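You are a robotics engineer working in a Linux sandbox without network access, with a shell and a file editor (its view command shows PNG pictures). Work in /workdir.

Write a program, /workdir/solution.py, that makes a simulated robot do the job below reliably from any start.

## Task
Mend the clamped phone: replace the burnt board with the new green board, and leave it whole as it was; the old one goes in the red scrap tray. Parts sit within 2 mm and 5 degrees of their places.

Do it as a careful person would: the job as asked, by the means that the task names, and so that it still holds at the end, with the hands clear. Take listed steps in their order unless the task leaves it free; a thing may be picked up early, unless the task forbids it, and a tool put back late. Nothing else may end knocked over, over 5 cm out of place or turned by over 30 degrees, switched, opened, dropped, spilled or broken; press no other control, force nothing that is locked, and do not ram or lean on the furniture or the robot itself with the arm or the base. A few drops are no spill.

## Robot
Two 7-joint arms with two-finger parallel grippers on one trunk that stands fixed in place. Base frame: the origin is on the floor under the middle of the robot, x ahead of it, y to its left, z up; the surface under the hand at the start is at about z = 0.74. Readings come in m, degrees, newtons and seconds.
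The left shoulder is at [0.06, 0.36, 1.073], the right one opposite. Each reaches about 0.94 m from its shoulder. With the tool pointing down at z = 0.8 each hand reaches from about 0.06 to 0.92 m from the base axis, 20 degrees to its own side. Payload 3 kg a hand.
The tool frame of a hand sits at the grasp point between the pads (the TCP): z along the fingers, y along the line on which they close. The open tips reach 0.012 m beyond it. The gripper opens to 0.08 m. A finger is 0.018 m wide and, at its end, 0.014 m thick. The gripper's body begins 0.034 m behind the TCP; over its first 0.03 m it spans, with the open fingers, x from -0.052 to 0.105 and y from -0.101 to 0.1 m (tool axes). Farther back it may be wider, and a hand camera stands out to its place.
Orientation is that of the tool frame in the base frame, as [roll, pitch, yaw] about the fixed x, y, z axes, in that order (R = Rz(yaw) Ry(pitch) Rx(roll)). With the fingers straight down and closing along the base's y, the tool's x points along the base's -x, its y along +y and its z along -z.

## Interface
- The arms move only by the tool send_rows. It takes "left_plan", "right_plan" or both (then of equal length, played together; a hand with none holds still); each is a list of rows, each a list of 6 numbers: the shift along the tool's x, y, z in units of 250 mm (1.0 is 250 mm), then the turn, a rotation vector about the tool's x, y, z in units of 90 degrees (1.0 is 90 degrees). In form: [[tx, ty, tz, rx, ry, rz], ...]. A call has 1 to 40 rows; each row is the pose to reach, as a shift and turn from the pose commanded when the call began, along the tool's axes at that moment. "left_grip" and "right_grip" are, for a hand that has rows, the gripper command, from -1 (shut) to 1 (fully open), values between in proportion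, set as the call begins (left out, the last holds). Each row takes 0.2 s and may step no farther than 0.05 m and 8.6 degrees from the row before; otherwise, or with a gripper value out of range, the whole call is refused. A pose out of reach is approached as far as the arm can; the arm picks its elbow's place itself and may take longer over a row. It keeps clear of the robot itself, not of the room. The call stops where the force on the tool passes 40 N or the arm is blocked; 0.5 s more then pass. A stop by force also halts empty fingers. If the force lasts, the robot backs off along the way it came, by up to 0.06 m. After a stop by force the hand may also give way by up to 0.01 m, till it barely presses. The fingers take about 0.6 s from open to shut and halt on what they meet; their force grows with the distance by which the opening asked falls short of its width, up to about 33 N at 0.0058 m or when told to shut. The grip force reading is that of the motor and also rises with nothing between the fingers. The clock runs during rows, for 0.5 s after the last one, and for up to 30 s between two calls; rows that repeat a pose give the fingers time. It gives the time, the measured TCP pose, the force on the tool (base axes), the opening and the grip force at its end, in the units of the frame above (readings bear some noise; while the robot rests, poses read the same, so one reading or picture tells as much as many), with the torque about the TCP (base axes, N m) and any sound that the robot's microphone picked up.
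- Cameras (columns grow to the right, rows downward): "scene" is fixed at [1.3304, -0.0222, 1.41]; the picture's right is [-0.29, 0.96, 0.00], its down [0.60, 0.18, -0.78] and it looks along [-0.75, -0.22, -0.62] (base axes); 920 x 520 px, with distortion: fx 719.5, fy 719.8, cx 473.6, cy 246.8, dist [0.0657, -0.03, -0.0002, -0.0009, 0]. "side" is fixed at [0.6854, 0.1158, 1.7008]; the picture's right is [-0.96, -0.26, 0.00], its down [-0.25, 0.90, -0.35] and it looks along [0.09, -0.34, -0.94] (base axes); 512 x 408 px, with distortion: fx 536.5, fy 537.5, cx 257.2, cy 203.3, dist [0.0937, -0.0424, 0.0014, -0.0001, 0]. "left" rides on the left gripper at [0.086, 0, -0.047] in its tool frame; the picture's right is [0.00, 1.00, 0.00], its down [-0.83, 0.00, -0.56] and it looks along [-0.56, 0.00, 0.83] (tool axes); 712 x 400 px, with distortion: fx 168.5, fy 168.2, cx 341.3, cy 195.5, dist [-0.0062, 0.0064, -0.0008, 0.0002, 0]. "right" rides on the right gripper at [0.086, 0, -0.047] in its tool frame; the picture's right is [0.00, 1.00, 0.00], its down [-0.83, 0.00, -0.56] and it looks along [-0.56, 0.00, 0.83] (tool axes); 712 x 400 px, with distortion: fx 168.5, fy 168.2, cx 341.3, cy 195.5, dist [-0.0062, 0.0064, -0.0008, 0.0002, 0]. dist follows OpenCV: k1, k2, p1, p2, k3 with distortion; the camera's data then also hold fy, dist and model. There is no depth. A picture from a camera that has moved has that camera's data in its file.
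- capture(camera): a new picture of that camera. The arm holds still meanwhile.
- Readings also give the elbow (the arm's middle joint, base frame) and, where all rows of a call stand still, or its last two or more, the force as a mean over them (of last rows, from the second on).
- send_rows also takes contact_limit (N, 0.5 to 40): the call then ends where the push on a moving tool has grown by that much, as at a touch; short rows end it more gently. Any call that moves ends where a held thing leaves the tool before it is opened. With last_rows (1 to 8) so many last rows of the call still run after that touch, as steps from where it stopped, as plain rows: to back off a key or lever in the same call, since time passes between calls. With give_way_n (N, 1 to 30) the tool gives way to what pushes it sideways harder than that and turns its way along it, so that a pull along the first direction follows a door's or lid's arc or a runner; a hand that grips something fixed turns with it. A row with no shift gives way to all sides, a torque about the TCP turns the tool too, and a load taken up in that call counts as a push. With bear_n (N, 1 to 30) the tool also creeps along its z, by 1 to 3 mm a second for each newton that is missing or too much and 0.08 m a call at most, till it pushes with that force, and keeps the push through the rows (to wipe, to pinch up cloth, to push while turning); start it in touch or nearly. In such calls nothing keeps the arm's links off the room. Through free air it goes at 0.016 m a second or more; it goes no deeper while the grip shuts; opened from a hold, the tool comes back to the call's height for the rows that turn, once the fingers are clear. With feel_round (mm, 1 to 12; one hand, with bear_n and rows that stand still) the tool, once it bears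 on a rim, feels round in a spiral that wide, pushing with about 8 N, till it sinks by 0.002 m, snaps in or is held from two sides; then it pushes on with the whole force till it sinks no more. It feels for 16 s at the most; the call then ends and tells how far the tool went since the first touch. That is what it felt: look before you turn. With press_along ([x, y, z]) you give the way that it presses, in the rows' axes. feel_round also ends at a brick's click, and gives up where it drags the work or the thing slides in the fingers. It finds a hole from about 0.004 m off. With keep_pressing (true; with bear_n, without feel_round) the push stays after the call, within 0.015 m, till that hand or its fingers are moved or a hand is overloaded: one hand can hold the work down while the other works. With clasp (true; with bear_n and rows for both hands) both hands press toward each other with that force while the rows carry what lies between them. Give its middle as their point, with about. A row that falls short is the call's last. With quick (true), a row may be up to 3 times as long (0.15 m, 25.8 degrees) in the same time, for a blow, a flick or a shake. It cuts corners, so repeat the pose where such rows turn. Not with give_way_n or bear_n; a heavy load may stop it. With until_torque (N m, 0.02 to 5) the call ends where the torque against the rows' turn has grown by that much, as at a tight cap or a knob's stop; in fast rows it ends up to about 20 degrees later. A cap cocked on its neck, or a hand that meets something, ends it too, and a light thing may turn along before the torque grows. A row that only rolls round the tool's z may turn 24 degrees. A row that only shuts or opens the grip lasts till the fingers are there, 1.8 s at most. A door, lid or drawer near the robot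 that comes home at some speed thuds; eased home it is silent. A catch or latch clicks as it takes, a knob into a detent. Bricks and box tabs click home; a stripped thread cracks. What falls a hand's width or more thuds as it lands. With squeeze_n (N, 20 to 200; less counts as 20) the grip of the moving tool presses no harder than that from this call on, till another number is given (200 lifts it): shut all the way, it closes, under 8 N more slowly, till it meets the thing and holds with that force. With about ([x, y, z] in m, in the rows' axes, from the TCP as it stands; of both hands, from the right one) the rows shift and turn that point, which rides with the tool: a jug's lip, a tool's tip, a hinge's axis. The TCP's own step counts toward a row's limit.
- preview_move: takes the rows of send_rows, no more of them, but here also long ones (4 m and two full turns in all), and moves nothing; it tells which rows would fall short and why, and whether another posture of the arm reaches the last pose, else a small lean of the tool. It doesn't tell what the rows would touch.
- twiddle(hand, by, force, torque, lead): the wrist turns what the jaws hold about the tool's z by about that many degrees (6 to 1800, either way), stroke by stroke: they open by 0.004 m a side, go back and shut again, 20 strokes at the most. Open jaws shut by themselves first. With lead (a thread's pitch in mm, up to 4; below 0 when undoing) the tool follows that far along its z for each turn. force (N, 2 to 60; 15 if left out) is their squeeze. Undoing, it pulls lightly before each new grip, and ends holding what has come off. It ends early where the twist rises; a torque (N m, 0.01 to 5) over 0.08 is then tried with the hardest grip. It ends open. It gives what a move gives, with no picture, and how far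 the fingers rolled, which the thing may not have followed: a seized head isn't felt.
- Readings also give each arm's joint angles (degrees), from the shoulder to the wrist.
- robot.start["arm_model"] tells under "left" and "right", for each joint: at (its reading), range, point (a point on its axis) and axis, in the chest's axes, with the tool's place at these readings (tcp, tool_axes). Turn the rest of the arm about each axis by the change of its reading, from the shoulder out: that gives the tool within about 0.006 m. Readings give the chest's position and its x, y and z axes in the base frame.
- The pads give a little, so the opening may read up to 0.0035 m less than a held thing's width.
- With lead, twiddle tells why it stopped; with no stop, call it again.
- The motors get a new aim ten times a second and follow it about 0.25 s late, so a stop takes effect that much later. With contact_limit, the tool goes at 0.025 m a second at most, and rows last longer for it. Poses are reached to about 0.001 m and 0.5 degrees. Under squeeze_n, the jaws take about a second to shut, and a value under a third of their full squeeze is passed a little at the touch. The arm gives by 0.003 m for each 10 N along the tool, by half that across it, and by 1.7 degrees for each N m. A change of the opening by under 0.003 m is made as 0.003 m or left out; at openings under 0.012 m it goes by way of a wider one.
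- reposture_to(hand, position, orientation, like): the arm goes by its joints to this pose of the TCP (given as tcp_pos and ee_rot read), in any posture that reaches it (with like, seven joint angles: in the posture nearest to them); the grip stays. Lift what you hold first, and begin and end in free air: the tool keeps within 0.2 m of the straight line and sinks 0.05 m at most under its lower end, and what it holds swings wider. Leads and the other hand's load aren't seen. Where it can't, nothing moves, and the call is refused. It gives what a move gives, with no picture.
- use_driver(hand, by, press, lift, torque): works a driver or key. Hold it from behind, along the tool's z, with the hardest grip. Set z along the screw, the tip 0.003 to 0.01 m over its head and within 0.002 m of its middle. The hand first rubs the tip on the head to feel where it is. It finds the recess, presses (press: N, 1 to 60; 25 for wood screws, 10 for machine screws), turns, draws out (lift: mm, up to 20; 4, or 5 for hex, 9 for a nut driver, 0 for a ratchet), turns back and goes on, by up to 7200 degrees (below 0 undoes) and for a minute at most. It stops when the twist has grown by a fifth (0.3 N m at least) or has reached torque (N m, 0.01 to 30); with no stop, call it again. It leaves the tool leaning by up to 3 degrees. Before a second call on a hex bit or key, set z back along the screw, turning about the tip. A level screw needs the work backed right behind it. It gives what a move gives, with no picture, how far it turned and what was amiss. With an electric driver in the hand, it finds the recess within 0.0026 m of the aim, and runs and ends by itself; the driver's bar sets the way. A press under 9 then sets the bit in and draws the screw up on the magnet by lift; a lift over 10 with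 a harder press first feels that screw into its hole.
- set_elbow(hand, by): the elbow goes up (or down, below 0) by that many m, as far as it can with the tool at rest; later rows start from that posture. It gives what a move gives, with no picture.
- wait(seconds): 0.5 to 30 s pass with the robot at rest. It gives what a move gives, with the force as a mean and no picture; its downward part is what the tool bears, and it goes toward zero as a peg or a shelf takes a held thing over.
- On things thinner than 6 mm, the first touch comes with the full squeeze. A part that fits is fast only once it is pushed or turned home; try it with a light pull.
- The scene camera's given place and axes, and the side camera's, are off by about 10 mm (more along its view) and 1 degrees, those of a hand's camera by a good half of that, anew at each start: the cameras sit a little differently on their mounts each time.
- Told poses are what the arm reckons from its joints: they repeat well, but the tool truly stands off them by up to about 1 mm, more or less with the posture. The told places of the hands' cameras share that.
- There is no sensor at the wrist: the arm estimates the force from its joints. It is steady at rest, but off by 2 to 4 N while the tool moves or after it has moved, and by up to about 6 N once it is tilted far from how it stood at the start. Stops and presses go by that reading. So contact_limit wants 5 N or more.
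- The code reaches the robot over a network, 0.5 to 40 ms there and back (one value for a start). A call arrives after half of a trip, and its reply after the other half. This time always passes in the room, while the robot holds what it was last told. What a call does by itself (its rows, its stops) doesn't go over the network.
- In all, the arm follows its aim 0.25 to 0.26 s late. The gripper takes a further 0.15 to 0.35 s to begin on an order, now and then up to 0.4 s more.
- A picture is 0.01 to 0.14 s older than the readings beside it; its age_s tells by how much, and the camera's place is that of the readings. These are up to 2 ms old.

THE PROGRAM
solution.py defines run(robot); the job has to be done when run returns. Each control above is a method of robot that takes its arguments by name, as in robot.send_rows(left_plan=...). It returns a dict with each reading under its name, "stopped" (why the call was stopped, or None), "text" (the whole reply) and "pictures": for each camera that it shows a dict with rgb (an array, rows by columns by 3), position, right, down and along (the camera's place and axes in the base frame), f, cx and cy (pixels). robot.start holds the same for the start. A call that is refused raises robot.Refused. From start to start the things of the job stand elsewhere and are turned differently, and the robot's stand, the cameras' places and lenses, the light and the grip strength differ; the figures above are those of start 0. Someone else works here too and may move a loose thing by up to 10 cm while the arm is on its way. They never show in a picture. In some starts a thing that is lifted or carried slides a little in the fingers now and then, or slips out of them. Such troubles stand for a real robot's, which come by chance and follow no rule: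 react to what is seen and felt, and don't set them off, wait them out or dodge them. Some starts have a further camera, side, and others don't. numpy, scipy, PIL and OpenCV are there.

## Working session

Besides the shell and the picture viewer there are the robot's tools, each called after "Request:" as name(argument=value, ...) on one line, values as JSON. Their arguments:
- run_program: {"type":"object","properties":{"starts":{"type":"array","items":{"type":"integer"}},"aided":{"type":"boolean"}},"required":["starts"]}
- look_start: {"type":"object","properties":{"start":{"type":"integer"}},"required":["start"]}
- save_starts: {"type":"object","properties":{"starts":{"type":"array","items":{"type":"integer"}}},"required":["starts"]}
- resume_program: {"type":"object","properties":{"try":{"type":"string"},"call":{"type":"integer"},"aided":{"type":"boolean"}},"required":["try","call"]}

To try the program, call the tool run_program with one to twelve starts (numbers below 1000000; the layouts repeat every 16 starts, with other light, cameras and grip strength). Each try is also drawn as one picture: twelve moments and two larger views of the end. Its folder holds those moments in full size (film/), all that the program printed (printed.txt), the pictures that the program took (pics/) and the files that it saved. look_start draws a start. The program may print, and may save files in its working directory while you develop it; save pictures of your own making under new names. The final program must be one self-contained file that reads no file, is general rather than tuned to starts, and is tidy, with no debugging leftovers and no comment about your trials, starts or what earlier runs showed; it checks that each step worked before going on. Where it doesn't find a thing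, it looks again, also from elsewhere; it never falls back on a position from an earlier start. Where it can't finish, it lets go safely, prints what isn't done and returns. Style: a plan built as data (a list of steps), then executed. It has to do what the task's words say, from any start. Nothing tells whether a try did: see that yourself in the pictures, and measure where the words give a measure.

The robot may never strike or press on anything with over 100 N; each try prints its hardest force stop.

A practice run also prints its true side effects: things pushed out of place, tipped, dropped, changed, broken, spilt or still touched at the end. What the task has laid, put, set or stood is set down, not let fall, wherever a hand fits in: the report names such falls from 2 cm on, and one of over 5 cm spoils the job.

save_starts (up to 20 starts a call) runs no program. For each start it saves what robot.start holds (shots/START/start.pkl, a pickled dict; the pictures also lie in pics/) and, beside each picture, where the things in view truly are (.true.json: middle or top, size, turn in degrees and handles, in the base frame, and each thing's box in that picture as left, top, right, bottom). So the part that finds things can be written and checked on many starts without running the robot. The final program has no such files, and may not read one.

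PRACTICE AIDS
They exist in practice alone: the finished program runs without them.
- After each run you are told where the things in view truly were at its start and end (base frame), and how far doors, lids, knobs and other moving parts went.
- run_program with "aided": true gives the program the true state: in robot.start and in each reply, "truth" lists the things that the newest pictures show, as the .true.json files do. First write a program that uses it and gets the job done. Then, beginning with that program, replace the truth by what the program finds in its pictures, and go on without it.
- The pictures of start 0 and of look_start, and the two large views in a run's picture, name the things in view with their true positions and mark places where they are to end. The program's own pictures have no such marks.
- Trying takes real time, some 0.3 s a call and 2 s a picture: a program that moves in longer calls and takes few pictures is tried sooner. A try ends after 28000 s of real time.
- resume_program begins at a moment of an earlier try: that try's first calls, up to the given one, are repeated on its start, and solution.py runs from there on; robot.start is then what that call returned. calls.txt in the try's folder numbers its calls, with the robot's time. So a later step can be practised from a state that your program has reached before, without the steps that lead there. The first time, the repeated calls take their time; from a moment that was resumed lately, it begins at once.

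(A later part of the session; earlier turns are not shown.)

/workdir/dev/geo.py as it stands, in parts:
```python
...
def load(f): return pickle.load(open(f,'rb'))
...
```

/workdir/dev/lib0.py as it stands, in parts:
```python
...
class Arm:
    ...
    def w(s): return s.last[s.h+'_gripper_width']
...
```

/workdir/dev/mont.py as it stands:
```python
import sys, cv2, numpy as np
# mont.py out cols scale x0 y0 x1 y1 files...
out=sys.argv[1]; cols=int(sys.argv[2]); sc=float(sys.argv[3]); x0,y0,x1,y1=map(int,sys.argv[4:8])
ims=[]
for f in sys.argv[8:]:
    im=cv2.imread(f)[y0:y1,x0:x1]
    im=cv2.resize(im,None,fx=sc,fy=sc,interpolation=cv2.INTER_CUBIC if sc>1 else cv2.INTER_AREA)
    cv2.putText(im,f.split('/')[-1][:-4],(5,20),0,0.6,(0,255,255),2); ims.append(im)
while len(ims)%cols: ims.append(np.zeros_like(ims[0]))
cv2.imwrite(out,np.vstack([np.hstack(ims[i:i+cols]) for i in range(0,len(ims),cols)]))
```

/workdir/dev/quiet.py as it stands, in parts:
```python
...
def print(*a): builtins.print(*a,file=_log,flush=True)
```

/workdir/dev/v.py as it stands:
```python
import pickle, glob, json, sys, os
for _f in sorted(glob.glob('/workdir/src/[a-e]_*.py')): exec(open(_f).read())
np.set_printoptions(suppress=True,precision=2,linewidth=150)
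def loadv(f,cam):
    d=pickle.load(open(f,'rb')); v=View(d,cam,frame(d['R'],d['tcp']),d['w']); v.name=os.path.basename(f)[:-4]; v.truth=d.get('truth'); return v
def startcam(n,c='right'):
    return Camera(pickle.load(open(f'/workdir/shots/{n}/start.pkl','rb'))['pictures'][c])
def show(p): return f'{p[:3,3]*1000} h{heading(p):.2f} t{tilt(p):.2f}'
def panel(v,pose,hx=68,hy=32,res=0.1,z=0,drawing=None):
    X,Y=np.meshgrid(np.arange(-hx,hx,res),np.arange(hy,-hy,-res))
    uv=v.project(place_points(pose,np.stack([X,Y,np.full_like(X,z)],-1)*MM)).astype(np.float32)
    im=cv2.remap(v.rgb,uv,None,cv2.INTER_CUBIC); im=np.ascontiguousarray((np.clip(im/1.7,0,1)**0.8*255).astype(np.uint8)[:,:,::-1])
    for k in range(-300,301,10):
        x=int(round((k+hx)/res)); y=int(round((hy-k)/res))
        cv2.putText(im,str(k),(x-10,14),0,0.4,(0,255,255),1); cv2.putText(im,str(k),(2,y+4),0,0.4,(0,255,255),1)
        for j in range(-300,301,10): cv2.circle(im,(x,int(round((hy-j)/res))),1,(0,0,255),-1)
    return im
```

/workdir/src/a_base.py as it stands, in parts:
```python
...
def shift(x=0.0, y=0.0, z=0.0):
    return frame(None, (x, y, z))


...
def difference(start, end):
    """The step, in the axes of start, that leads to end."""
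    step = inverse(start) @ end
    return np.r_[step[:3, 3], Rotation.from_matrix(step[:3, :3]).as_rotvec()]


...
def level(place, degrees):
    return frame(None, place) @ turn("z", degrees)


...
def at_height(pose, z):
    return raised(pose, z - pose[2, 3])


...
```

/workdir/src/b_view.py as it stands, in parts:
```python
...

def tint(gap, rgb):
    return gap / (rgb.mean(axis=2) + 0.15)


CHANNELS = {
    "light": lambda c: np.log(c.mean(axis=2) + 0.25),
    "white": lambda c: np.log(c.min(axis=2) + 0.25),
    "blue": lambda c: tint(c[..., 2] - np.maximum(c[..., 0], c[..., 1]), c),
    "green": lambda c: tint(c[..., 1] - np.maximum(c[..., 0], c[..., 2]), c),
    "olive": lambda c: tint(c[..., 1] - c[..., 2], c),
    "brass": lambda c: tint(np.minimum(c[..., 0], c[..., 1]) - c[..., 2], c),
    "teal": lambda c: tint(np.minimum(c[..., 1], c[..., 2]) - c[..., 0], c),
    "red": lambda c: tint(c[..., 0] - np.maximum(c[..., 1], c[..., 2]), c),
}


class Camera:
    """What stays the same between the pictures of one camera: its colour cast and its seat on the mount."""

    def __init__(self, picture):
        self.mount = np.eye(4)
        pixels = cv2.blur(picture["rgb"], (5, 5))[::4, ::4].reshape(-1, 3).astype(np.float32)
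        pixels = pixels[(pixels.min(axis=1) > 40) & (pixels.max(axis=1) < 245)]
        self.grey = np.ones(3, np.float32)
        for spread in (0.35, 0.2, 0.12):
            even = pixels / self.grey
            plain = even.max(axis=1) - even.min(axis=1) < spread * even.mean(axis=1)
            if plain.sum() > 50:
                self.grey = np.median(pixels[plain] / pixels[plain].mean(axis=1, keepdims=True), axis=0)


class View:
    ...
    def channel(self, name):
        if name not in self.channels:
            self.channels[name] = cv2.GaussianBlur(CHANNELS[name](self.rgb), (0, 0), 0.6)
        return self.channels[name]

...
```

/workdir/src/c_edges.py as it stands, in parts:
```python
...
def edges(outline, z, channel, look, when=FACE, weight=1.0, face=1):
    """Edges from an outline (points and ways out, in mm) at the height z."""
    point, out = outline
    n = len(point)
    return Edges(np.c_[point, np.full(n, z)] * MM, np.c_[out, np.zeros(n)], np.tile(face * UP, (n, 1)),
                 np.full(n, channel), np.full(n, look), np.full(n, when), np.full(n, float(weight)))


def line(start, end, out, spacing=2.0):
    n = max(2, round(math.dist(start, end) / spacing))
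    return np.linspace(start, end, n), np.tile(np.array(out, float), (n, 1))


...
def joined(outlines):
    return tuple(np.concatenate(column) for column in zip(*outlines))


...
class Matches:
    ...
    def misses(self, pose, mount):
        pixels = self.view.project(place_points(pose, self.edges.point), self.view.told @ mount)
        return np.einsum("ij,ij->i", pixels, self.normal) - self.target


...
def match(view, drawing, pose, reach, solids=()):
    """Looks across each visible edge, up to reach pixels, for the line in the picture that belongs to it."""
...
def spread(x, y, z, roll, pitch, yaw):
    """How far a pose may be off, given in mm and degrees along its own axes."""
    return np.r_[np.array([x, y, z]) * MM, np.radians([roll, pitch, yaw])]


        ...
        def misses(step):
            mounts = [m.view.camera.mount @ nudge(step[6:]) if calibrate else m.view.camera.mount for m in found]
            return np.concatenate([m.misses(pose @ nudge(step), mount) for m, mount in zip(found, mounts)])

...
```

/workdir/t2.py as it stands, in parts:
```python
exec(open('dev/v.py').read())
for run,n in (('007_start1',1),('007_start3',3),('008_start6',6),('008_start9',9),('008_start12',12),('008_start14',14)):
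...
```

```bash
cd /workdir; cat > t.py <<'E'
exec(open('dev/v.py').read())
cam=startcam(0); cam.mount=np.load('dev/mount0.npy')
d='runs/012_start0/'
vs=[loadv(d+f'k_phone_0{i}.pkl',cam) for i in range(9)]
def keys(px,py):
    g=joined([line(((i-1.5)*px,j*py-3.5),((i-1.5)*px,j*py+3.5),(1,0)) for i in range(4) for j in (-1,0,1)]+[line(((i-2)*px-2,j*py),((i-2)*px+2,j*py),(0,1)) for i in range(5) for j in (-.5,.5)])
    return edges(g,0,'light',GROOVE)
p=level((.8363,-.17914,.792),89.7)
MOUNT=MOUNT*10
for px,py in ((7.5,11.25),(7.7,11.55),(7.6,11.33),(7.6,11.5),(7.6,11.4)):
    q,s=fit(keys(px,py),p,vs,spread(10,10,0.01,.03,.03,3),(2.5,1.5,1.5,1.5),calibrate=True)
    ms=[match(v,keys(px,py),q,1.5) for v in vs]
    print(px,py,show(q),round(s,4),difference(np.eye(4),cam.mount)*1000, np.sqrt(np.mean(np.concatenate([m.misses(q,cam.mount) for m in ms if m])**2)).round(3))
np.save('dev/mount0.npy',cam.mount)
for v in vs: print(v.name,difference(q,fit(keys(7.6,11.4),q,[v],LYING,(1.5,1.5))[0])[[0,1,2,5]]*1000)
P=q@shift(-.024,0,-.001); np.save('dev/phone0.npy',P)
cv2.imwrite('v.png',np.vstack([panel(vs[0],P),panel(vs[6],P)]))
E
python t.py
```

```text
7.5 11.25 [ 836.21 -179.28  792.  ] h89.73 t0.00 0.9477 [ 0.78 -4.42 -7.89  6.41  2.49 14.97] 0.27
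7.7 11.55 [ 836.28 -179.01  792.  ] h89.69 t0.00 0.9475 [ 0.79 -4.2  -8.76  6.83  2.89 15.9 ] 0.27
7.6 11.33 [ 836.22 -179.16  792.  ] h89.71 t0.00 0.9691 [ 0.78 -4.25 -8.31  7.07  2.48 15.31] 0.205
7.6 11.5 [ 836.23 -179.13  792.  ] h89.71 t0.00 0.9649 [ 0.77 -4.24 -8.37  7.15  2.6  15.55] 0.218
7.6 11.4 [ 836.23 -179.15  792.  ] h89.71 t0.00 0.9688 [ 0.78 -4.24 -8.34  7.1   2.51 15.49] 0.206
k_phone_00 [-0.04  0.16  0.06  0.87]
k_phone_01 [-0.02 -0.03 -0.48 -0.16]
k_phone_02 [-0.   -0.07 -0.02  0.05]
k_phone_03 [ 0.04 -0.05 -0.27 -0.01]
k_phone_04 [ 0.13 -0.06 -0.01 -0.27]
k_phone_05 [-0.3   0.08 -0.16 -0.02]
k_phone_06 [ 0.16 -0.06  0.35 -0.49]
k_phone_07 [ 0.01 -0.01 -0.03  0.35]
k_phone_08 [0. 0. 0. 0.]
```

View /workdir/v.png

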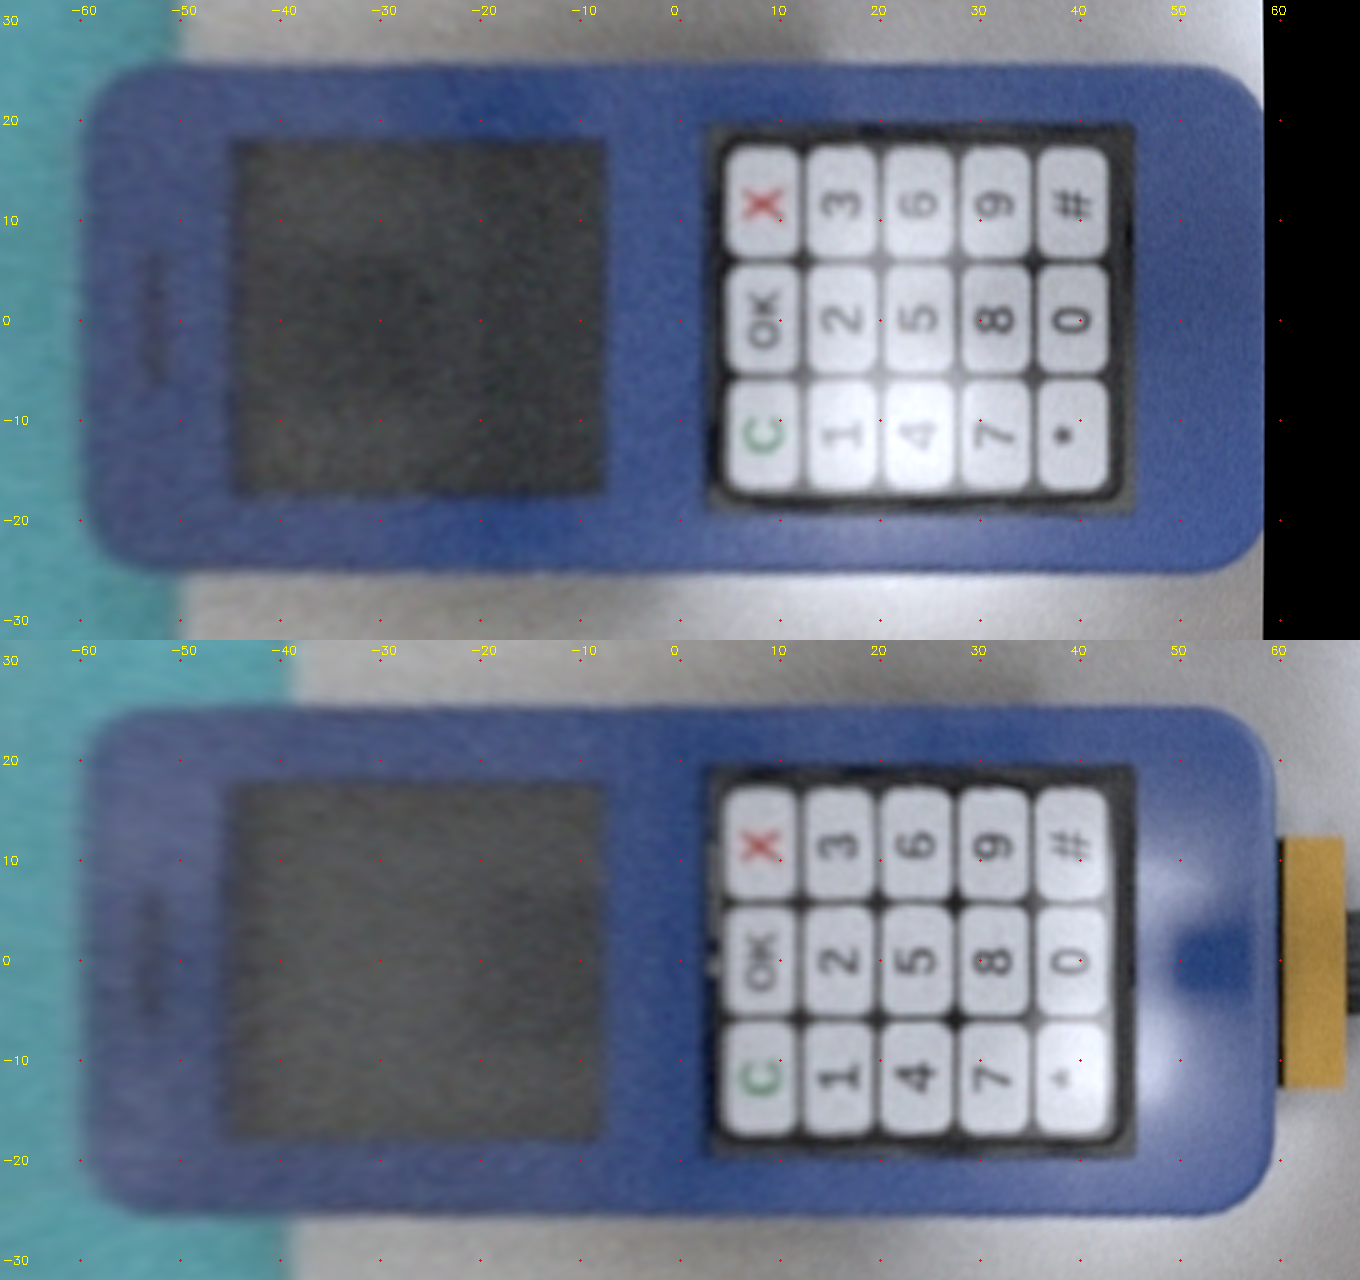

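```bash
cd /workdir; cat >> dev/v.py <<'E'
def cam0():
    cam=startcam(0); cam.mount=np.load('/workdir/dev/mount0.npy'); return cam
def k0(cam,pat): return [loadv(f,cam) for f in sorted(glob.glob('/workdir/runs/012_start0/k_'+pat+'.pkl'))]
E
cat > t.py <<'E'
exec(open('dev/v.py').read())
cam=cam0(); P=np.load('dev/phone0.npy')
o=k0(cam,'open*'); b=k0(cam,'burnt*'); s=k0(cam,'shell*')
r=0.15
cv2.imwrite('v.png',np.hstack([np.vstack([panel(o[0],P,z=-4,res=r),panel(b[0],P,z=-6,res=r),panel(s[0],P,z=-5,res=r)]),np.vstack([panel(o[3],P,z=-4,res=r),panel(b[1],P,z=-6,res=r),panel(s[3],P,z=-5,res=r)])]))
E
python t.py
```

```text
(no output)
```

View /workdir/v.png

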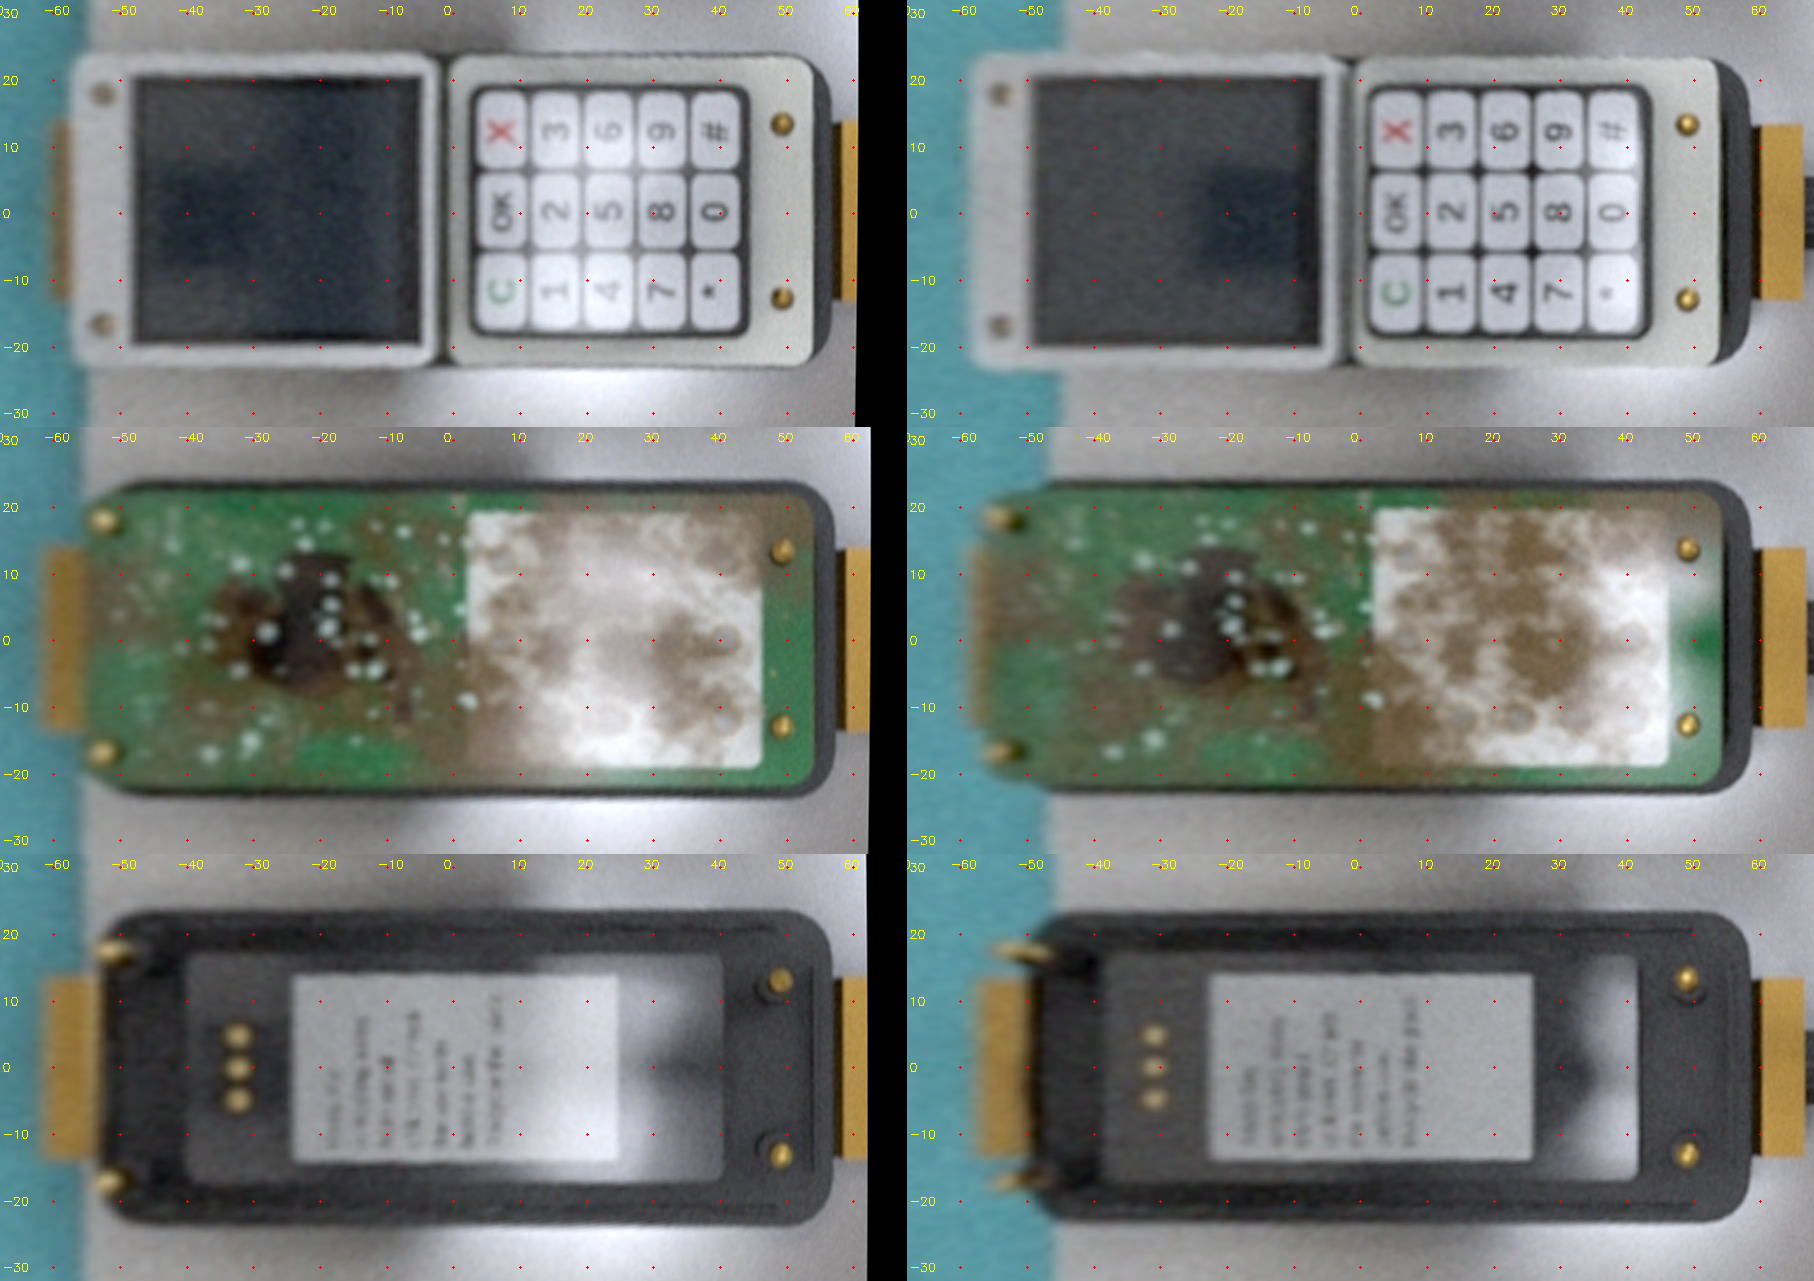

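```bash
cd /workdir; cat > t.py <<'E'
exec(open('dev/v.py').read())
cam=cam0(); P=np.load('dev/phone0.npy')
n=k0(cam,'new*'); c=k0(cam,'cover*'); k=k0(cam,'keypad*'); s=k0(cam,'screen*')
r=0.17
N=level((.7142,-.2032,.7594),89.7); C=level((.68,.02,.753),89.7); K=level((.72,-.105,.75),89.7); S=level((.70,-.31,.752),89.7)
cv2.imwrite('v.png',np.hstack([np.vstack([panel(n[0],N,res=r),panel(c[0],C,res=r),panel(k[0],K,res=r)]),np.vstack([panel(n[1],N,res=r),panel(c[1],C,res=r),panel(s[0],S,res=r)])]))
E
python t.py; ls runs/008_start9/*pre.png; python dev/mont.py v2.png 4 1.3 200 0 500 300 runs/008_start9/*pre.png
```

```text
runs/008_start9/g08_pre.png
runs/008_start9/g14_pre.png
runs/008_start9/g20_pre.png
runs/008_start9/g26_pre.png
runs/008_start9/g32_pre.png
runs/008_start9/g38_pre.png
runs/008_start9/g44_pre.png
runs/008_start9/g50_pre.png
```

View /workdir/v.png

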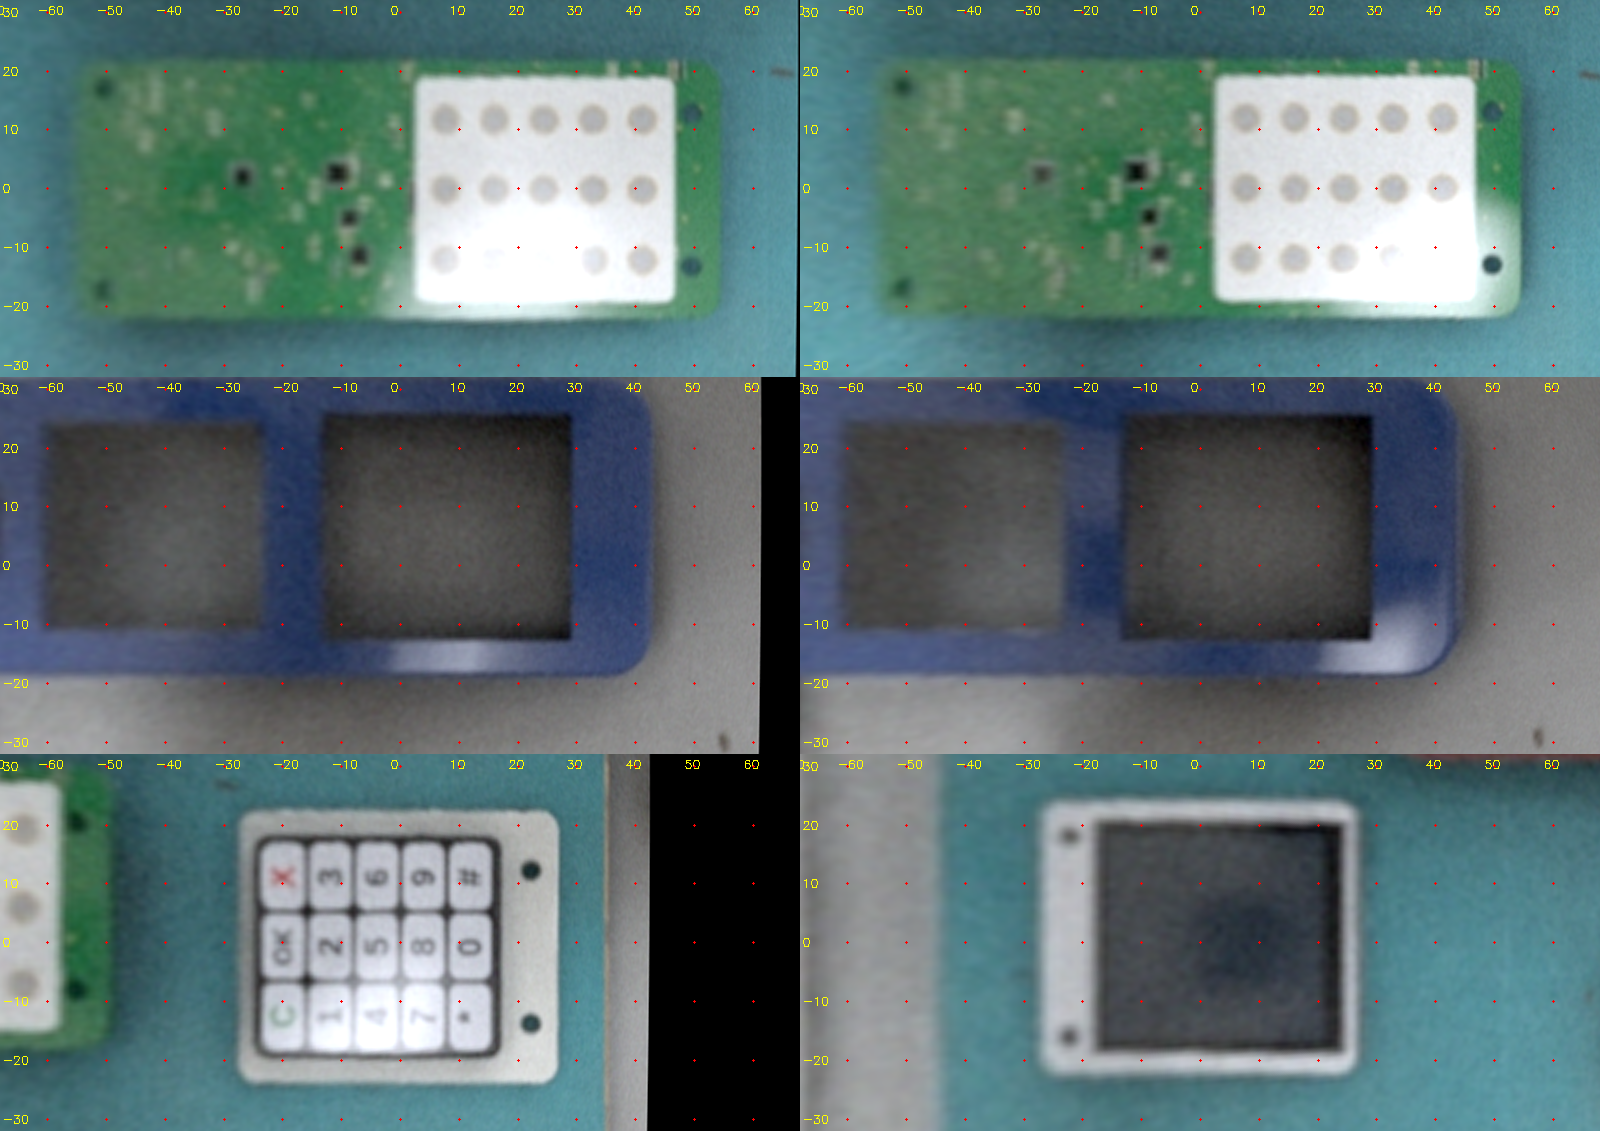

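View /workdir/v2.png

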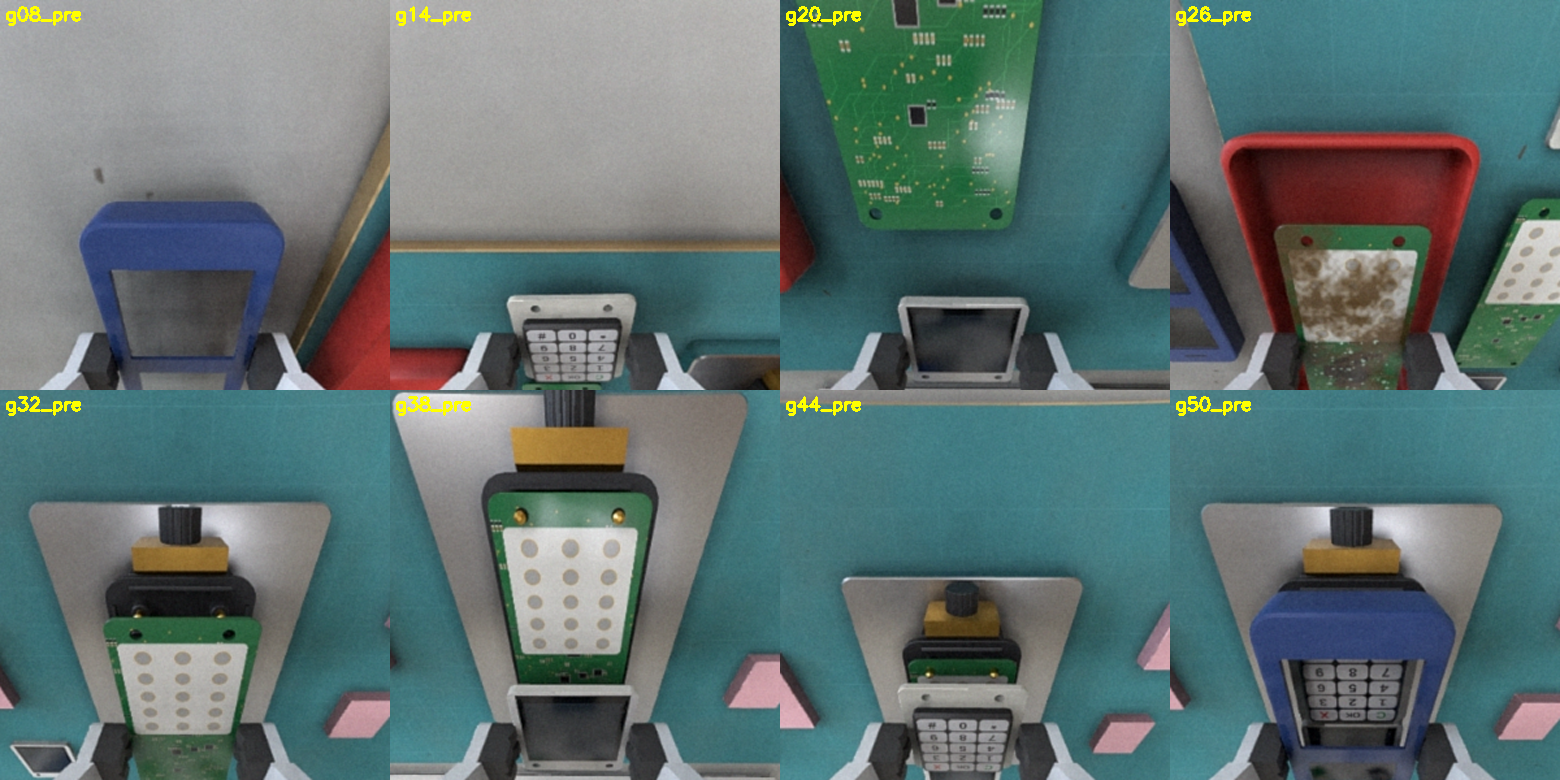

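```bash
cd /workdir; cat >> dev/v.py <<'E'
def measure(name,outline,z,ch,look,pose,vs,when=FACE,reach=3,freez=True):
    off=0;dz=0
    out=[]
    for fz in ((False,True) if freez else (False,)):
      off=0;dz=0
      for it in range(4):
        def E(o,d): return edges((outline[0]+o*outline[1],outline[1]),z+d,ch,look,when)
        A=[];b=[];w=[]
        for v in vs:
            m=match(v,E(off,dz),pose,reach if it<2 else 1.5)
            if not m: continue
            r=m.misses(pose,v.camera.mount); p0=m.edges.point.copy()
            m.edges.point=p0+m.edges.out*1e-4; r1=m.misses(pose,v.camera.mount)
            m.edges.point=p0+UP*1e-4; r2=m.misses(pose,v.camera.mount)
            A.append(np.c_[r1-r,r2-r]*10); b.append(r); w.append(m.strength)
        if not A: print(name,'unseen'); return
        A=np.vstack(A);b=np.concatenate(b);w=np.concatenate(w); x=np.zeros(2)
        for k in range(5):
            ww=w/(1+((b+A@x)/(1.0 if it<2 else .5))**2); x=-np.linalg.solve(A.T@(ww[:,None]*A)+np.diag([1e-3,0.3 if fz else 1e9]),A.T@(ww*b))
        off+=x[0];dz+=x[1]
      base=np.mean(np.einsum('ij,ij->i',outline[0],outline[1]))
      out.append(f'at {base+off:6.2f} z {z+dz:6.2f} rms {np.sqrt((w*(b+A@x)**2).sum()/(w.sum()+1e-9)):.2f} s {w.mean():.2f} n {len(w)}')
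    print(f'{name:14s}',' | '.join(out))
def mrect(name,x0,x1,h,z,ch,look,pose,vs,c=3,**kw):
    measure(name+' x0',line((x0,-h+c),(x0,h-c),(-1,0)),z,ch,look,pose,vs,**kw)
    measure(name+' x1',line((x1,-h+c),(x1,h-c),(1,0)),z,ch,look,pose,vs,**kw)
    measure(name+' y',joined([line((x0+c,s*h),(x1-c,s*h),(0,s)) for s in (-1,1)]),z,ch,look,pose,vs,**kw)
E
cat > t.py <<'E'
exec(open('dev/v.py').read())
cam=cam0(); P=at_height(np.load('dev/phone0.npy'),0.7)
ph=k0(cam,'phone*'); o=k0(cam,'open*'); b=k0(cam,'burnt*'); s=k0(cam,'shell*')
mrect('kwin',2.5,45.5,19.5,91,'blue',DARKER,P,ph)
mrect('swin',-45,-7,18,91,'blue',DARKER,P,ph)
mrect('cover',-59.5,59.5,25.5,90,'blue',BRIGHTER,P,ph,c=9)
mrect('keys',5,43,17,92,'light',BRIGHTER,P,ph)
mrect('keys',5,43,17,92,'light',BRIGHTER,P,o)
mrect('block',4,44,18,90,'light',DARKER,P,o)
mrect('kplate',.5,54.5,23,87,'white',BRIGHTER,P,o)
mrect('glass',-46,-4.5,19.5,89,'light',DARKER,P,o)
mrect('splate',-54.5,-1.5,23,89,'white',BRIGHTER,P,o)
mrect('bsheet',2.5,46.5,19,85.4,'white',BRIGHTER,P,b)
mrect('burnt',-55,55,22,85.4,'olive',BRIGHTER,P,b,c=5)
mrect('label',-28,24,15,81,'light',BRIGHTER,P,s)
mrect('shell',-60,60,26,78,'light',DARKER,P,s,c=9)
al=ph+o+b+s
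mrect('plate',-80,80,55,55,'teal',DARKER,P,al,c=7,reach=6)
mrect('jaw',60.5,68.5,15,79,'brass',BRIGHTER,P,al,c=1.5,reach=5)
mrect('jaw2',-68.5,-60.5,15,79,'brass',BRIGHTER,P,o+b+s,c=1.5,reach=5)
N=level((.7142,-.2032,.7),89.7); n=k0(cam,'new*')
mrect('sheet',2.5,46.5,19,59.4,'white',BRIGHTER,N,n)
mrect('new',-55,55,22,59.4,'olive',BRIGHTER,N,n,c=5)
E
python t.py
```

```text
kwin x0        at  -3.05 z  91.00 rms 0.68 s 0.91 n 144 | at  -2.71 z  90.02 rms 0.71 s 1.00 n 144
kwin x1        at  45.36 z  91.00 rms 0.40 s 0.98 n 112 | at  45.31 z  91.64 rms 0.39 s 0.98 n 112
kwin y         at  19.20 z  91.00 rms 0.50 s 0.98 n 284 | at  19.02 z  91.89 rms 0.45 s 0.98 n 284
swin x0        at  44.20 z  91.00 rms 0.46 s 1.00 n 135 | at  43.91 z  91.43 rms 0.46 s 1.00 n 135
swin x1        at  -7.59 z  91.00 rms 0.47 s 1.00 n 135 | at  -7.41 z  91.56 rms 0.33 s 1.00 n 135
swin y         at  17.47 z  91.00 rms 0.51 s 0.99 n 288 | at  17.51 z  90.67 rms 0.50 s 0.99 n 288
cover x0       at  60.49 z  90.00 rms 0.32 s 1.00 n 144 | at  59.88 z  90.71 rms 0.29 s 1.00 n 144
cover x1       at  59.36 z  90.00 rms 0.43 s 0.88 n 96 | at  60.35 z  85.38 rms 0.48 s 0.97 n 96
cover y        at  25.67 z  90.00 rms 0.47 s 1.00 n 842 | at  25.81 z  89.49 rms 0.44 s 1.00 n 842
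keys x0        at  -4.91 z  92.00 rms 0.49 s 0.99 n 112 | at  -4.76 z  91.57 rms 0.47 s 0.99 n 112
keys x1        at  42.79 z  92.00 rms 0.54 s 0.85 n 98 | at  43.05 z  88.70 rms 0.48 s 0.97 n 98
keys y         at  17.09 z  92.00 rms 0.49 s 0.98 n 254 | at  17.19 z  91.39 rms 0.45 s 0.96 n 254
keys x0        at  -5.11 z  92.00 rms 0.60 s 0.88 n 70 | at  -5.03 z  91.81 rms 0.64 s 0.91 n 70
keys x1        at  42.53 z  92.00 rms 0.77 s 0.93 n 56 | at  42.70 z  89.82 rms 0.45 s 0.95 n 56
keys y         at  16.76 z  92.00 rms 0.73 s 0.98 n 158 | at  17.13 z  90.12 rms 0.56 s 0.97 n 158
block x0       at  -2.80 z  90.00 rms 0.69 s 0.94 n 90 | at  -3.03 z  90.63 rms 0.29 s 0.83 n 90
block x1       at  44.15 z  90.00 rms 0.27 s 1.00 n 60 | at  44.15 z  89.81 rms 0.27 s 1.00 n 60
block y        at  18.59 z  90.00 rms 0.45 s 1.00 n 168 | at  18.59 z  90.02 rms 0.45 s 1.00 n 168
kplate x0      at   0.58 z  87.00 rms 0.36 s 1.00 n 120 | at   2.76 z  80.05 rms 0.39 s 0.98 n 120
kplate x1      at  54.00 z  87.00 rms 0.46 s 1.00 n 80 | at  53.95 z  87.32 rms 0.44 s 1.00 n 80
kplate y       at  23.34 z  87.00 rms 0.46 s 0.76 n 231 | at  23.51 z  86.29 rms 0.40 s 0.76 n 231
glass x0       at  46.58 z  89.00 rms 0.23 s 1.00 n 96 | at  46.67 z  88.87 rms 0.22 s 1.00 n 96
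glass x1       at  -4.12 z  89.00 rms 0.27 s 1.00 n 96 | at  -4.11 z  89.23 rms 0.21 s 1.00 n 96
glass y        at  19.85 z  89.00 rms 0.59 s 1.00 n 216 | at  20.05 z  87.78 rms 0.53 s 1.00 n 216
splate x0      at  55.63 z  89.00 rms 0.28 s 1.00 n 120 | at  55.55 z  89.09 rms 0.28 s 1.00 n 120
splate x1      at  -1.77 z  89.00 rms 0.41 s 0.83 n 120 | at  -2.22 z  87.91 rms 0.39 s 1.00 n 120
splate y       at  23.13 z  89.00 rms 0.67 s 0.91 n 288 | at  23.78 z  86.83 rms 0.57 s 0.91 n 288
bsheet x0      at  -1.98 z  85.40 rms 0.55 s 0.91 n 64 | at  -1.98 z  85.42 rms 0.55 s 0.91 n 64
bsheet x1      at  46.27 z  85.40 rms 0.51 s 0.83 n 32 | at  46.27 z  85.54 rms 0.52 s 0.83 n 32
bsheet y       at  19.05 z  85.40 rms 0.78 s 0.98 n 113 | at  18.43 z  88.37 rms 0.74 s 0.96 n 112
burnt x0       at  55.16 z  85.40 rms 0.71 s 0.42 n 68 | at  53.48 z  88.44 rms 0.80 s 0.53 n 68
burnt x1       at  54.31 z  85.40 rms 0.91 s 0.79 n 34 | at  54.96 z  81.85 rms 0.46 s 1.00 n 34
burnt y        at  22.35 z  85.40 rms 0.72 s 0.95 n 346 | at  22.69 z  84.08 rms 0.70 s 0.95 n 346
label x0       at  27.04 z  81.00 rms 0.38 s 0.85 n 72 | at  25.98 z  82.73 rms 0.21 s 1.00 n 72
label x1       at  24.31 z  81.00 rms 0.44 s 1.00 n 60 | at  24.45 z  82.02 rms 0.32 s 1.00 n 60
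label y        at  14.81 z  81.00 rms 0.39 s 1.00 n 262 | at  14.71 z  81.63 rms 0.38 s 1.00 n 262
shell x0       at  59.87 z  78.00 rms 0.60 s 0.89 n 102 | at  58.03 z  79.87 rms 0.62 s 0.92 n 102
shell x1       at  60.57 z  78.00 rms 0.62 s 0.88 n 68 | at  60.80 z  76.36 rms 0.47 s 0.88 n 68
shell y        at  25.65 z  78.00 rms 0.43 s 1.00 n 560 | at  25.96 z  76.86 rms 0.36 s 1.00 n 561
plate x0       at  83.36 z  55.00 rms 0.65 s 0.57 n 1200 | at  81.08 z  57.71 rms 0.58 s 0.58 n 1200
plate x1       at  79.49 z  55.00 rms 0.81 s 0.80 n 489 | at  78.55 z  58.23 rms 0.62 s 0.75 n 489
plate y        at  56.04 z  55.00 rms 0.54 s 1.00 n 3224 | at  55.39 z  56.48 rms 0.50 s 1.00 n 3218
jaw x0         at -59.30 z  79.00 rms 0.73 s 0.48 n 238 | at -60.35 z  74.31 rms 0.57 s 0.48 n 238
jaw x1         at  67.71 z  79.00 rms 0.91 s 0.86 n 182 | at  68.60 z  75.87 rms 0.87 s 0.86 n 182
jaw y          at  14.53 z  79.00 rms 0.84 s 0.96 n 56 | at  14.87 z  76.49 rms 0.64 s 0.96 n 58
jaw2 x0        at  68.51 z  79.00 rms 0.67 s 1.00 n 224 | at  70.62 z  76.76 rms 0.23 s 0.94 n 224
jaw2 x1        at -60.07 z  79.00 rms 1.06 s 0.51 n 224 | at -62.14 z  74.78 rms 0.83 s 0.55 n 224
jaw2 y         at  14.86 z  79.00 rms 0.64 s 0.80 n 64 | at  15.37 z  75.67 rms 0.60 s 0.68 n 64
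sheet x0       at  -2.32 z  59.40 rms 0.26 s 1.00 n 64 | at  -2.32 z  59.48 rms 0.25 s 1.00 n 64
sheet x1       at  46.84 z  59.40 rms 0.21 s 0.94 n 32 | at  46.84 z  59.43 rms 0.21 s 0.94 n 32
sheet y        at  19.24 z  59.40 rms 0.39 s 1.00 n 115 | at  19.36 z  58.80 rms 0.39 s 1.00 n 116
new x0         at  55.32 z  59.40 rms 0.40 s 1.00 n 68 | at  55.97 z  58.47 rms 0.27 s 1.00 n 68
new x1         at  54.42 z  59.40 rms 0.57 s 0.97 n 34 | at  54.53 z  58.40 rms 0.51 s 1.00 n 34
new y          at  22.04 z  59.40 rms 0.62 s 0.90 n 350 | at  22.39 z  57.92 rms 0.62 s 0.90 n 350
```

```bash
cd /workdir; python - <<'E'
s=open('src/b_view.py').read()
a=s.index('def tint'); b=s.index('class Camera')
s=s[:a]+'''CHANNELS = {
    "light": (0.33, 0.34, 0.33),
    "white": (0.6, 0.0, 0.4),
    "blue": (-0.6, -0.4, 1.0),
    "olive": (0.0, 1.0, -1.0),
    "brass": (0.6, 0.4, -1.0),
    "teal": (-1.0, 0.5, 0.5),
    "red": (1.0, -0.5, -0.5),
}


'''+s[b:]
s=s.replace('''            self.channels[name] = cv2.GaussianBlur(CHANNELS[name](self.rgb), (0, 0), 0.6)
''','''            mix = cv2.GaussianBlur(self.rgb @ np.float32(CHANNELS[name]), (0, 0), 0.6)
            self.channels[name] = mix / (cv2.GaussianBlur(self.rgb.mean(axis=2), (0, 0), 10) + 0.15)
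''')
open('src/b_view.py','w').write(s)
E
python t.py | cut -c1-125
```

```text
kwin x0        at  -2.39 z  91.00 rms 0.26 s 1.00 n 144 | at  -2.39 z  91.02 rms 0.26 s 1.00 n 144
kwin x1        at  45.60 z  91.00 rms 0.29 s 1.00 n 112 | at  45.61 z  90.83 rms 0.29 s 1.00 n 112
kwin y         at  19.57 z  91.00 rms 0.26 s 0.99 n 284 | at  19.49 z  91.42 rms 0.24 s 0.99 n 284
swin x0        at  44.72 z  91.00 rms 0.33 s 1.00 n 135 | at  44.42 z  91.47 rms 0.29 s 1.00 n 135
swin x1        at  -7.31 z  91.00 rms 0.36 s 1.00 n 135 | at  -7.18 z  91.48 rms 0.22 s 1.00 n 135
swin y         at  17.75 z  91.00 rms 0.40 s 0.99 n 288 | at  17.77 z  90.89 rms 0.40 s 0.99 n 288
cover x0       at  60.15 z  90.00 rms 0.74 s 0.29 n 144 | at  60.84 z  88.88 rms 0.68 s 0.29 n 144
cover x1       at  59.35 z  90.00 rms 0.42 s 0.88 n 96 | at  60.40 z  85.09 rms 0.46 s 0.98 n 96
cover y        at  25.72 z  90.00 rms 0.47 s 0.97 n 842 | at  25.84 z  89.55 rms 0.45 s 0.97 n 842
keys x0        at  -5.05 z  92.00 rms 0.51 s 0.99 n 112 | at  -4.92 z  91.56 rms 0.50 s 1.00 n 112
keys x1        at  42.70 z  92.00 rms 0.61 s 0.90 n 98 | at  42.93 z  89.00 rms 0.48 s 0.97 n 98
keys y         at  16.94 z  92.00 rms 0.48 s 0.98 n 254 | at  17.01 z  91.58 rms 0.47 s 0.97 n 254
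keys x0        at  -5.15 z  92.00 rms 0.58 s 0.89 n 70 | at  -5.00 z  91.62 rms 0.73 s 0.99 n 70
keys x1        at  42.43 z  92.00 rms 0.72 s 0.95 n 56 | at  42.56 z  90.21 rms 0.50 s 0.95 n 56
keys y         at  16.67 z  92.00 rms 0.75 s 0.98 n 158 | at  17.03 z  90.21 rms 0.59 s 0.96 n 158
block x0       at  -2.74 z  90.00 rms 0.69 s 0.99 n 90 | at  -2.59 z  89.29 rms 0.48 s 0.99 n 90
block x1       at  44.22 z  90.00 rms 0.27 s 1.00 n 60 | at  44.22 z  89.85 rms 0.28 s 1.00 n 60
block y        at  18.66 z  90.00 rms 0.44 s 1.00 n 168 | at  18.66 z  90.01 rms 0.44 s 1.00 n 168
kplate x0      at   0.50 z  87.00 rms 0.38 s 1.00 n 120 | at   2.70 z  80.13 rms 0.37 s 0.98 n 120
kplate x1      at  53.91 z  87.00 rms 0.47 s 1.00 n 80 | at  53.80 z  87.73 rms 0.40 s 1.00 n 80
kplate y       at  23.28 z  87.00 rms 0.46 s 0.78 n 231 | at  23.41 z  86.46 rms 0.42 s 0.78 n 231
glass x0       at  46.71 z  89.00 rms 0.22 s 1.00 n 96 | at  46.74 z  88.95 rms 0.22 s 1.00 n 96
glass x1       at  -4.04 z  89.00 rms 0.25 s 1.00 n 96 | at  -4.03 z  89.13 rms 0.20 s 1.00 n 96
glass y        at  19.94 z  89.00 rms 0.56 s 1.00 n 216 | at  20.18 z  87.65 rms 0.51 s 1.00 n 216
splate x0      at  55.50 z  89.00 rms 0.20 s 1.00 n 120 | at  55.41 z  89.11 rms 0.20 s 1.00 n 120
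splate x1      at  -1.96 z  89.00 rms 0.66 s 0.90 n 120 | at  -2.34 z  88.10 rms 0.35 s 1.00 n 120
splate y       at  23.03 z  89.00 rms 0.66 s 0.94 n 288 | at  23.60 z  87.00 rms 0.56 s 0.94 n 288
bsheet x0      at  -2.02 z  85.40 rms 0.47 s 0.89 n 64 | at  -2.03 z  85.38 rms 0.46 s 0.89 n 64
bsheet x1      at  46.19 z  85.40 rms 0.42 s 0.84 n 32 | at  46.21 z  85.26 rms 0.40 s 0.84 n 32
bsheet y       at  18.97 z  85.40 rms 0.77 s 0.98 n 113 | at  18.29 z  88.92 rms 0.73 s 0.96 n 112
burnt x0       at  55.24 z  85.40 rms 0.53 s 0.41 n 68 | at  53.59 z  88.71 rms 0.87 s 0.54 n 68
burnt x1       at  54.10 z  85.40 rms 0.58 s 0.84 n 34 | at  54.41 z  83.52 rms 0.45 s 0.87 n 34
burnt y        at  21.98 z  85.40 rms 0.64 s 0.86 n 346 | at  21.02 z  89.09 rms 0.61 s 0.85 n 346
label x0       at  26.94 z  81.00 rms 0.44 s 0.86 n 72 | at  25.98 z  82.54 rms 0.20 s 1.00 n 72
label x1       at  24.28 z  81.00 rms 0.42 s 1.00 n 60 | at  24.40 z  82.12 rms 0.29 s 1.00 n 60
label y        at  14.75 z  81.00 rms 0.37 s 1.00 n 262 | at  14.64 z  81.62 rms 0.37 s 1.00 n 262
shell x0       at  60.07 z  78.00 rms 0.44 s 0.84 n 102 | at  60.68 z  77.34 rms 0.54 s 0.88 n 102
shell x1       at  60.64 z  78.00 rms 0.66 s 0.87 n 68 | at  60.88 z  76.27 rms 0.48 s 0.88 n 68
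shell y        at  25.73 z  78.00 rms 0.41 s 1.00 n 560 | at  25.99 z  77.02 rms 0.35 s 1.00 n 560
plate x0       at  83.16 z  55.00 rms 0.64 s 0.56 n 1200 | at  81.16 z  57.41 rms 0.58 s 0.57 n 1200
plate x1       at  79.47 z  55.00 rms 0.78 s 0.78 n 489 | at  78.53 z  58.20 rms 0.62 s 0.74 n 489
plate y        at  55.98 z  55.00 rms 0.54 s 1.00 n 3224 | at  55.32 z  56.48 rms 0.50 s 1.00 n 3218
jaw x0         at -60.42 z  79.00 rms 0.89 s 0.71 n 238 | at -60.77 z  76.85 rms 0.67 s 0.71 n 238
jaw x1         at  67.70 z  79.00 rms 0.61 s 0.92 n 182 | at  67.87 z  78.22 rms 0.63 s 0.95 n 182
jaw y          at  14.59 z  79.00 rms 0.79 s 0.93 n 56 | at  14.92 z  76.57 rms 0.66 s 0.96 n 58
jaw2 x0        at  68.07 z  79.00 rms 0.61 s 0.99 n 224 | at  69.75 z  77.15 rms 0.29 s 0.94 n 224
jaw2 x1        at -60.62 z  79.00 rms 1.04 s 0.63 n 224 | at -62.21 z  76.10 rms 0.79 s 0.59 n 224
jaw2 y         at  14.56 z  79.00 rms 0.61 s 0.79 n 64 | at  15.01 z  76.19 rms 0.48 s 0.69 n 64
sheet x0       at  -2.40 z  59.40 rms 0.20 s 1.00 n 64 | at  -2.41 z  59.36 rms 0.20 s 1.00 n 64
sheet x1       at  46.72 z  59.40 rms 0.18 s 0.94 n 32 | at  46.71 z  59.18 rms 0.14 s 0.94 n 32
sheet y        at  19.15 z  59.40 rms 0.38 s 1.00 n 115 | at  19.30 z  58.70 rms 0.39 s 1.00 n 116
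new x0         at  55.31 z  59.40 rms 0.30 s 1.00 n 68 | at  55.75 z  58.78 rms 0.25 s 1.00 n 68
new x1         at  54.44 z  59.40 rms 0.49 s 1.00 n 34 | at  54.54 z  58.53 rms 0.41 s 1.00 n 34
new y          at  21.96 z  59.40 rms 0.49 s 0.87 n 350 | at  22.17 z  58.54 rms 0.49 s 0.87 n 350
```

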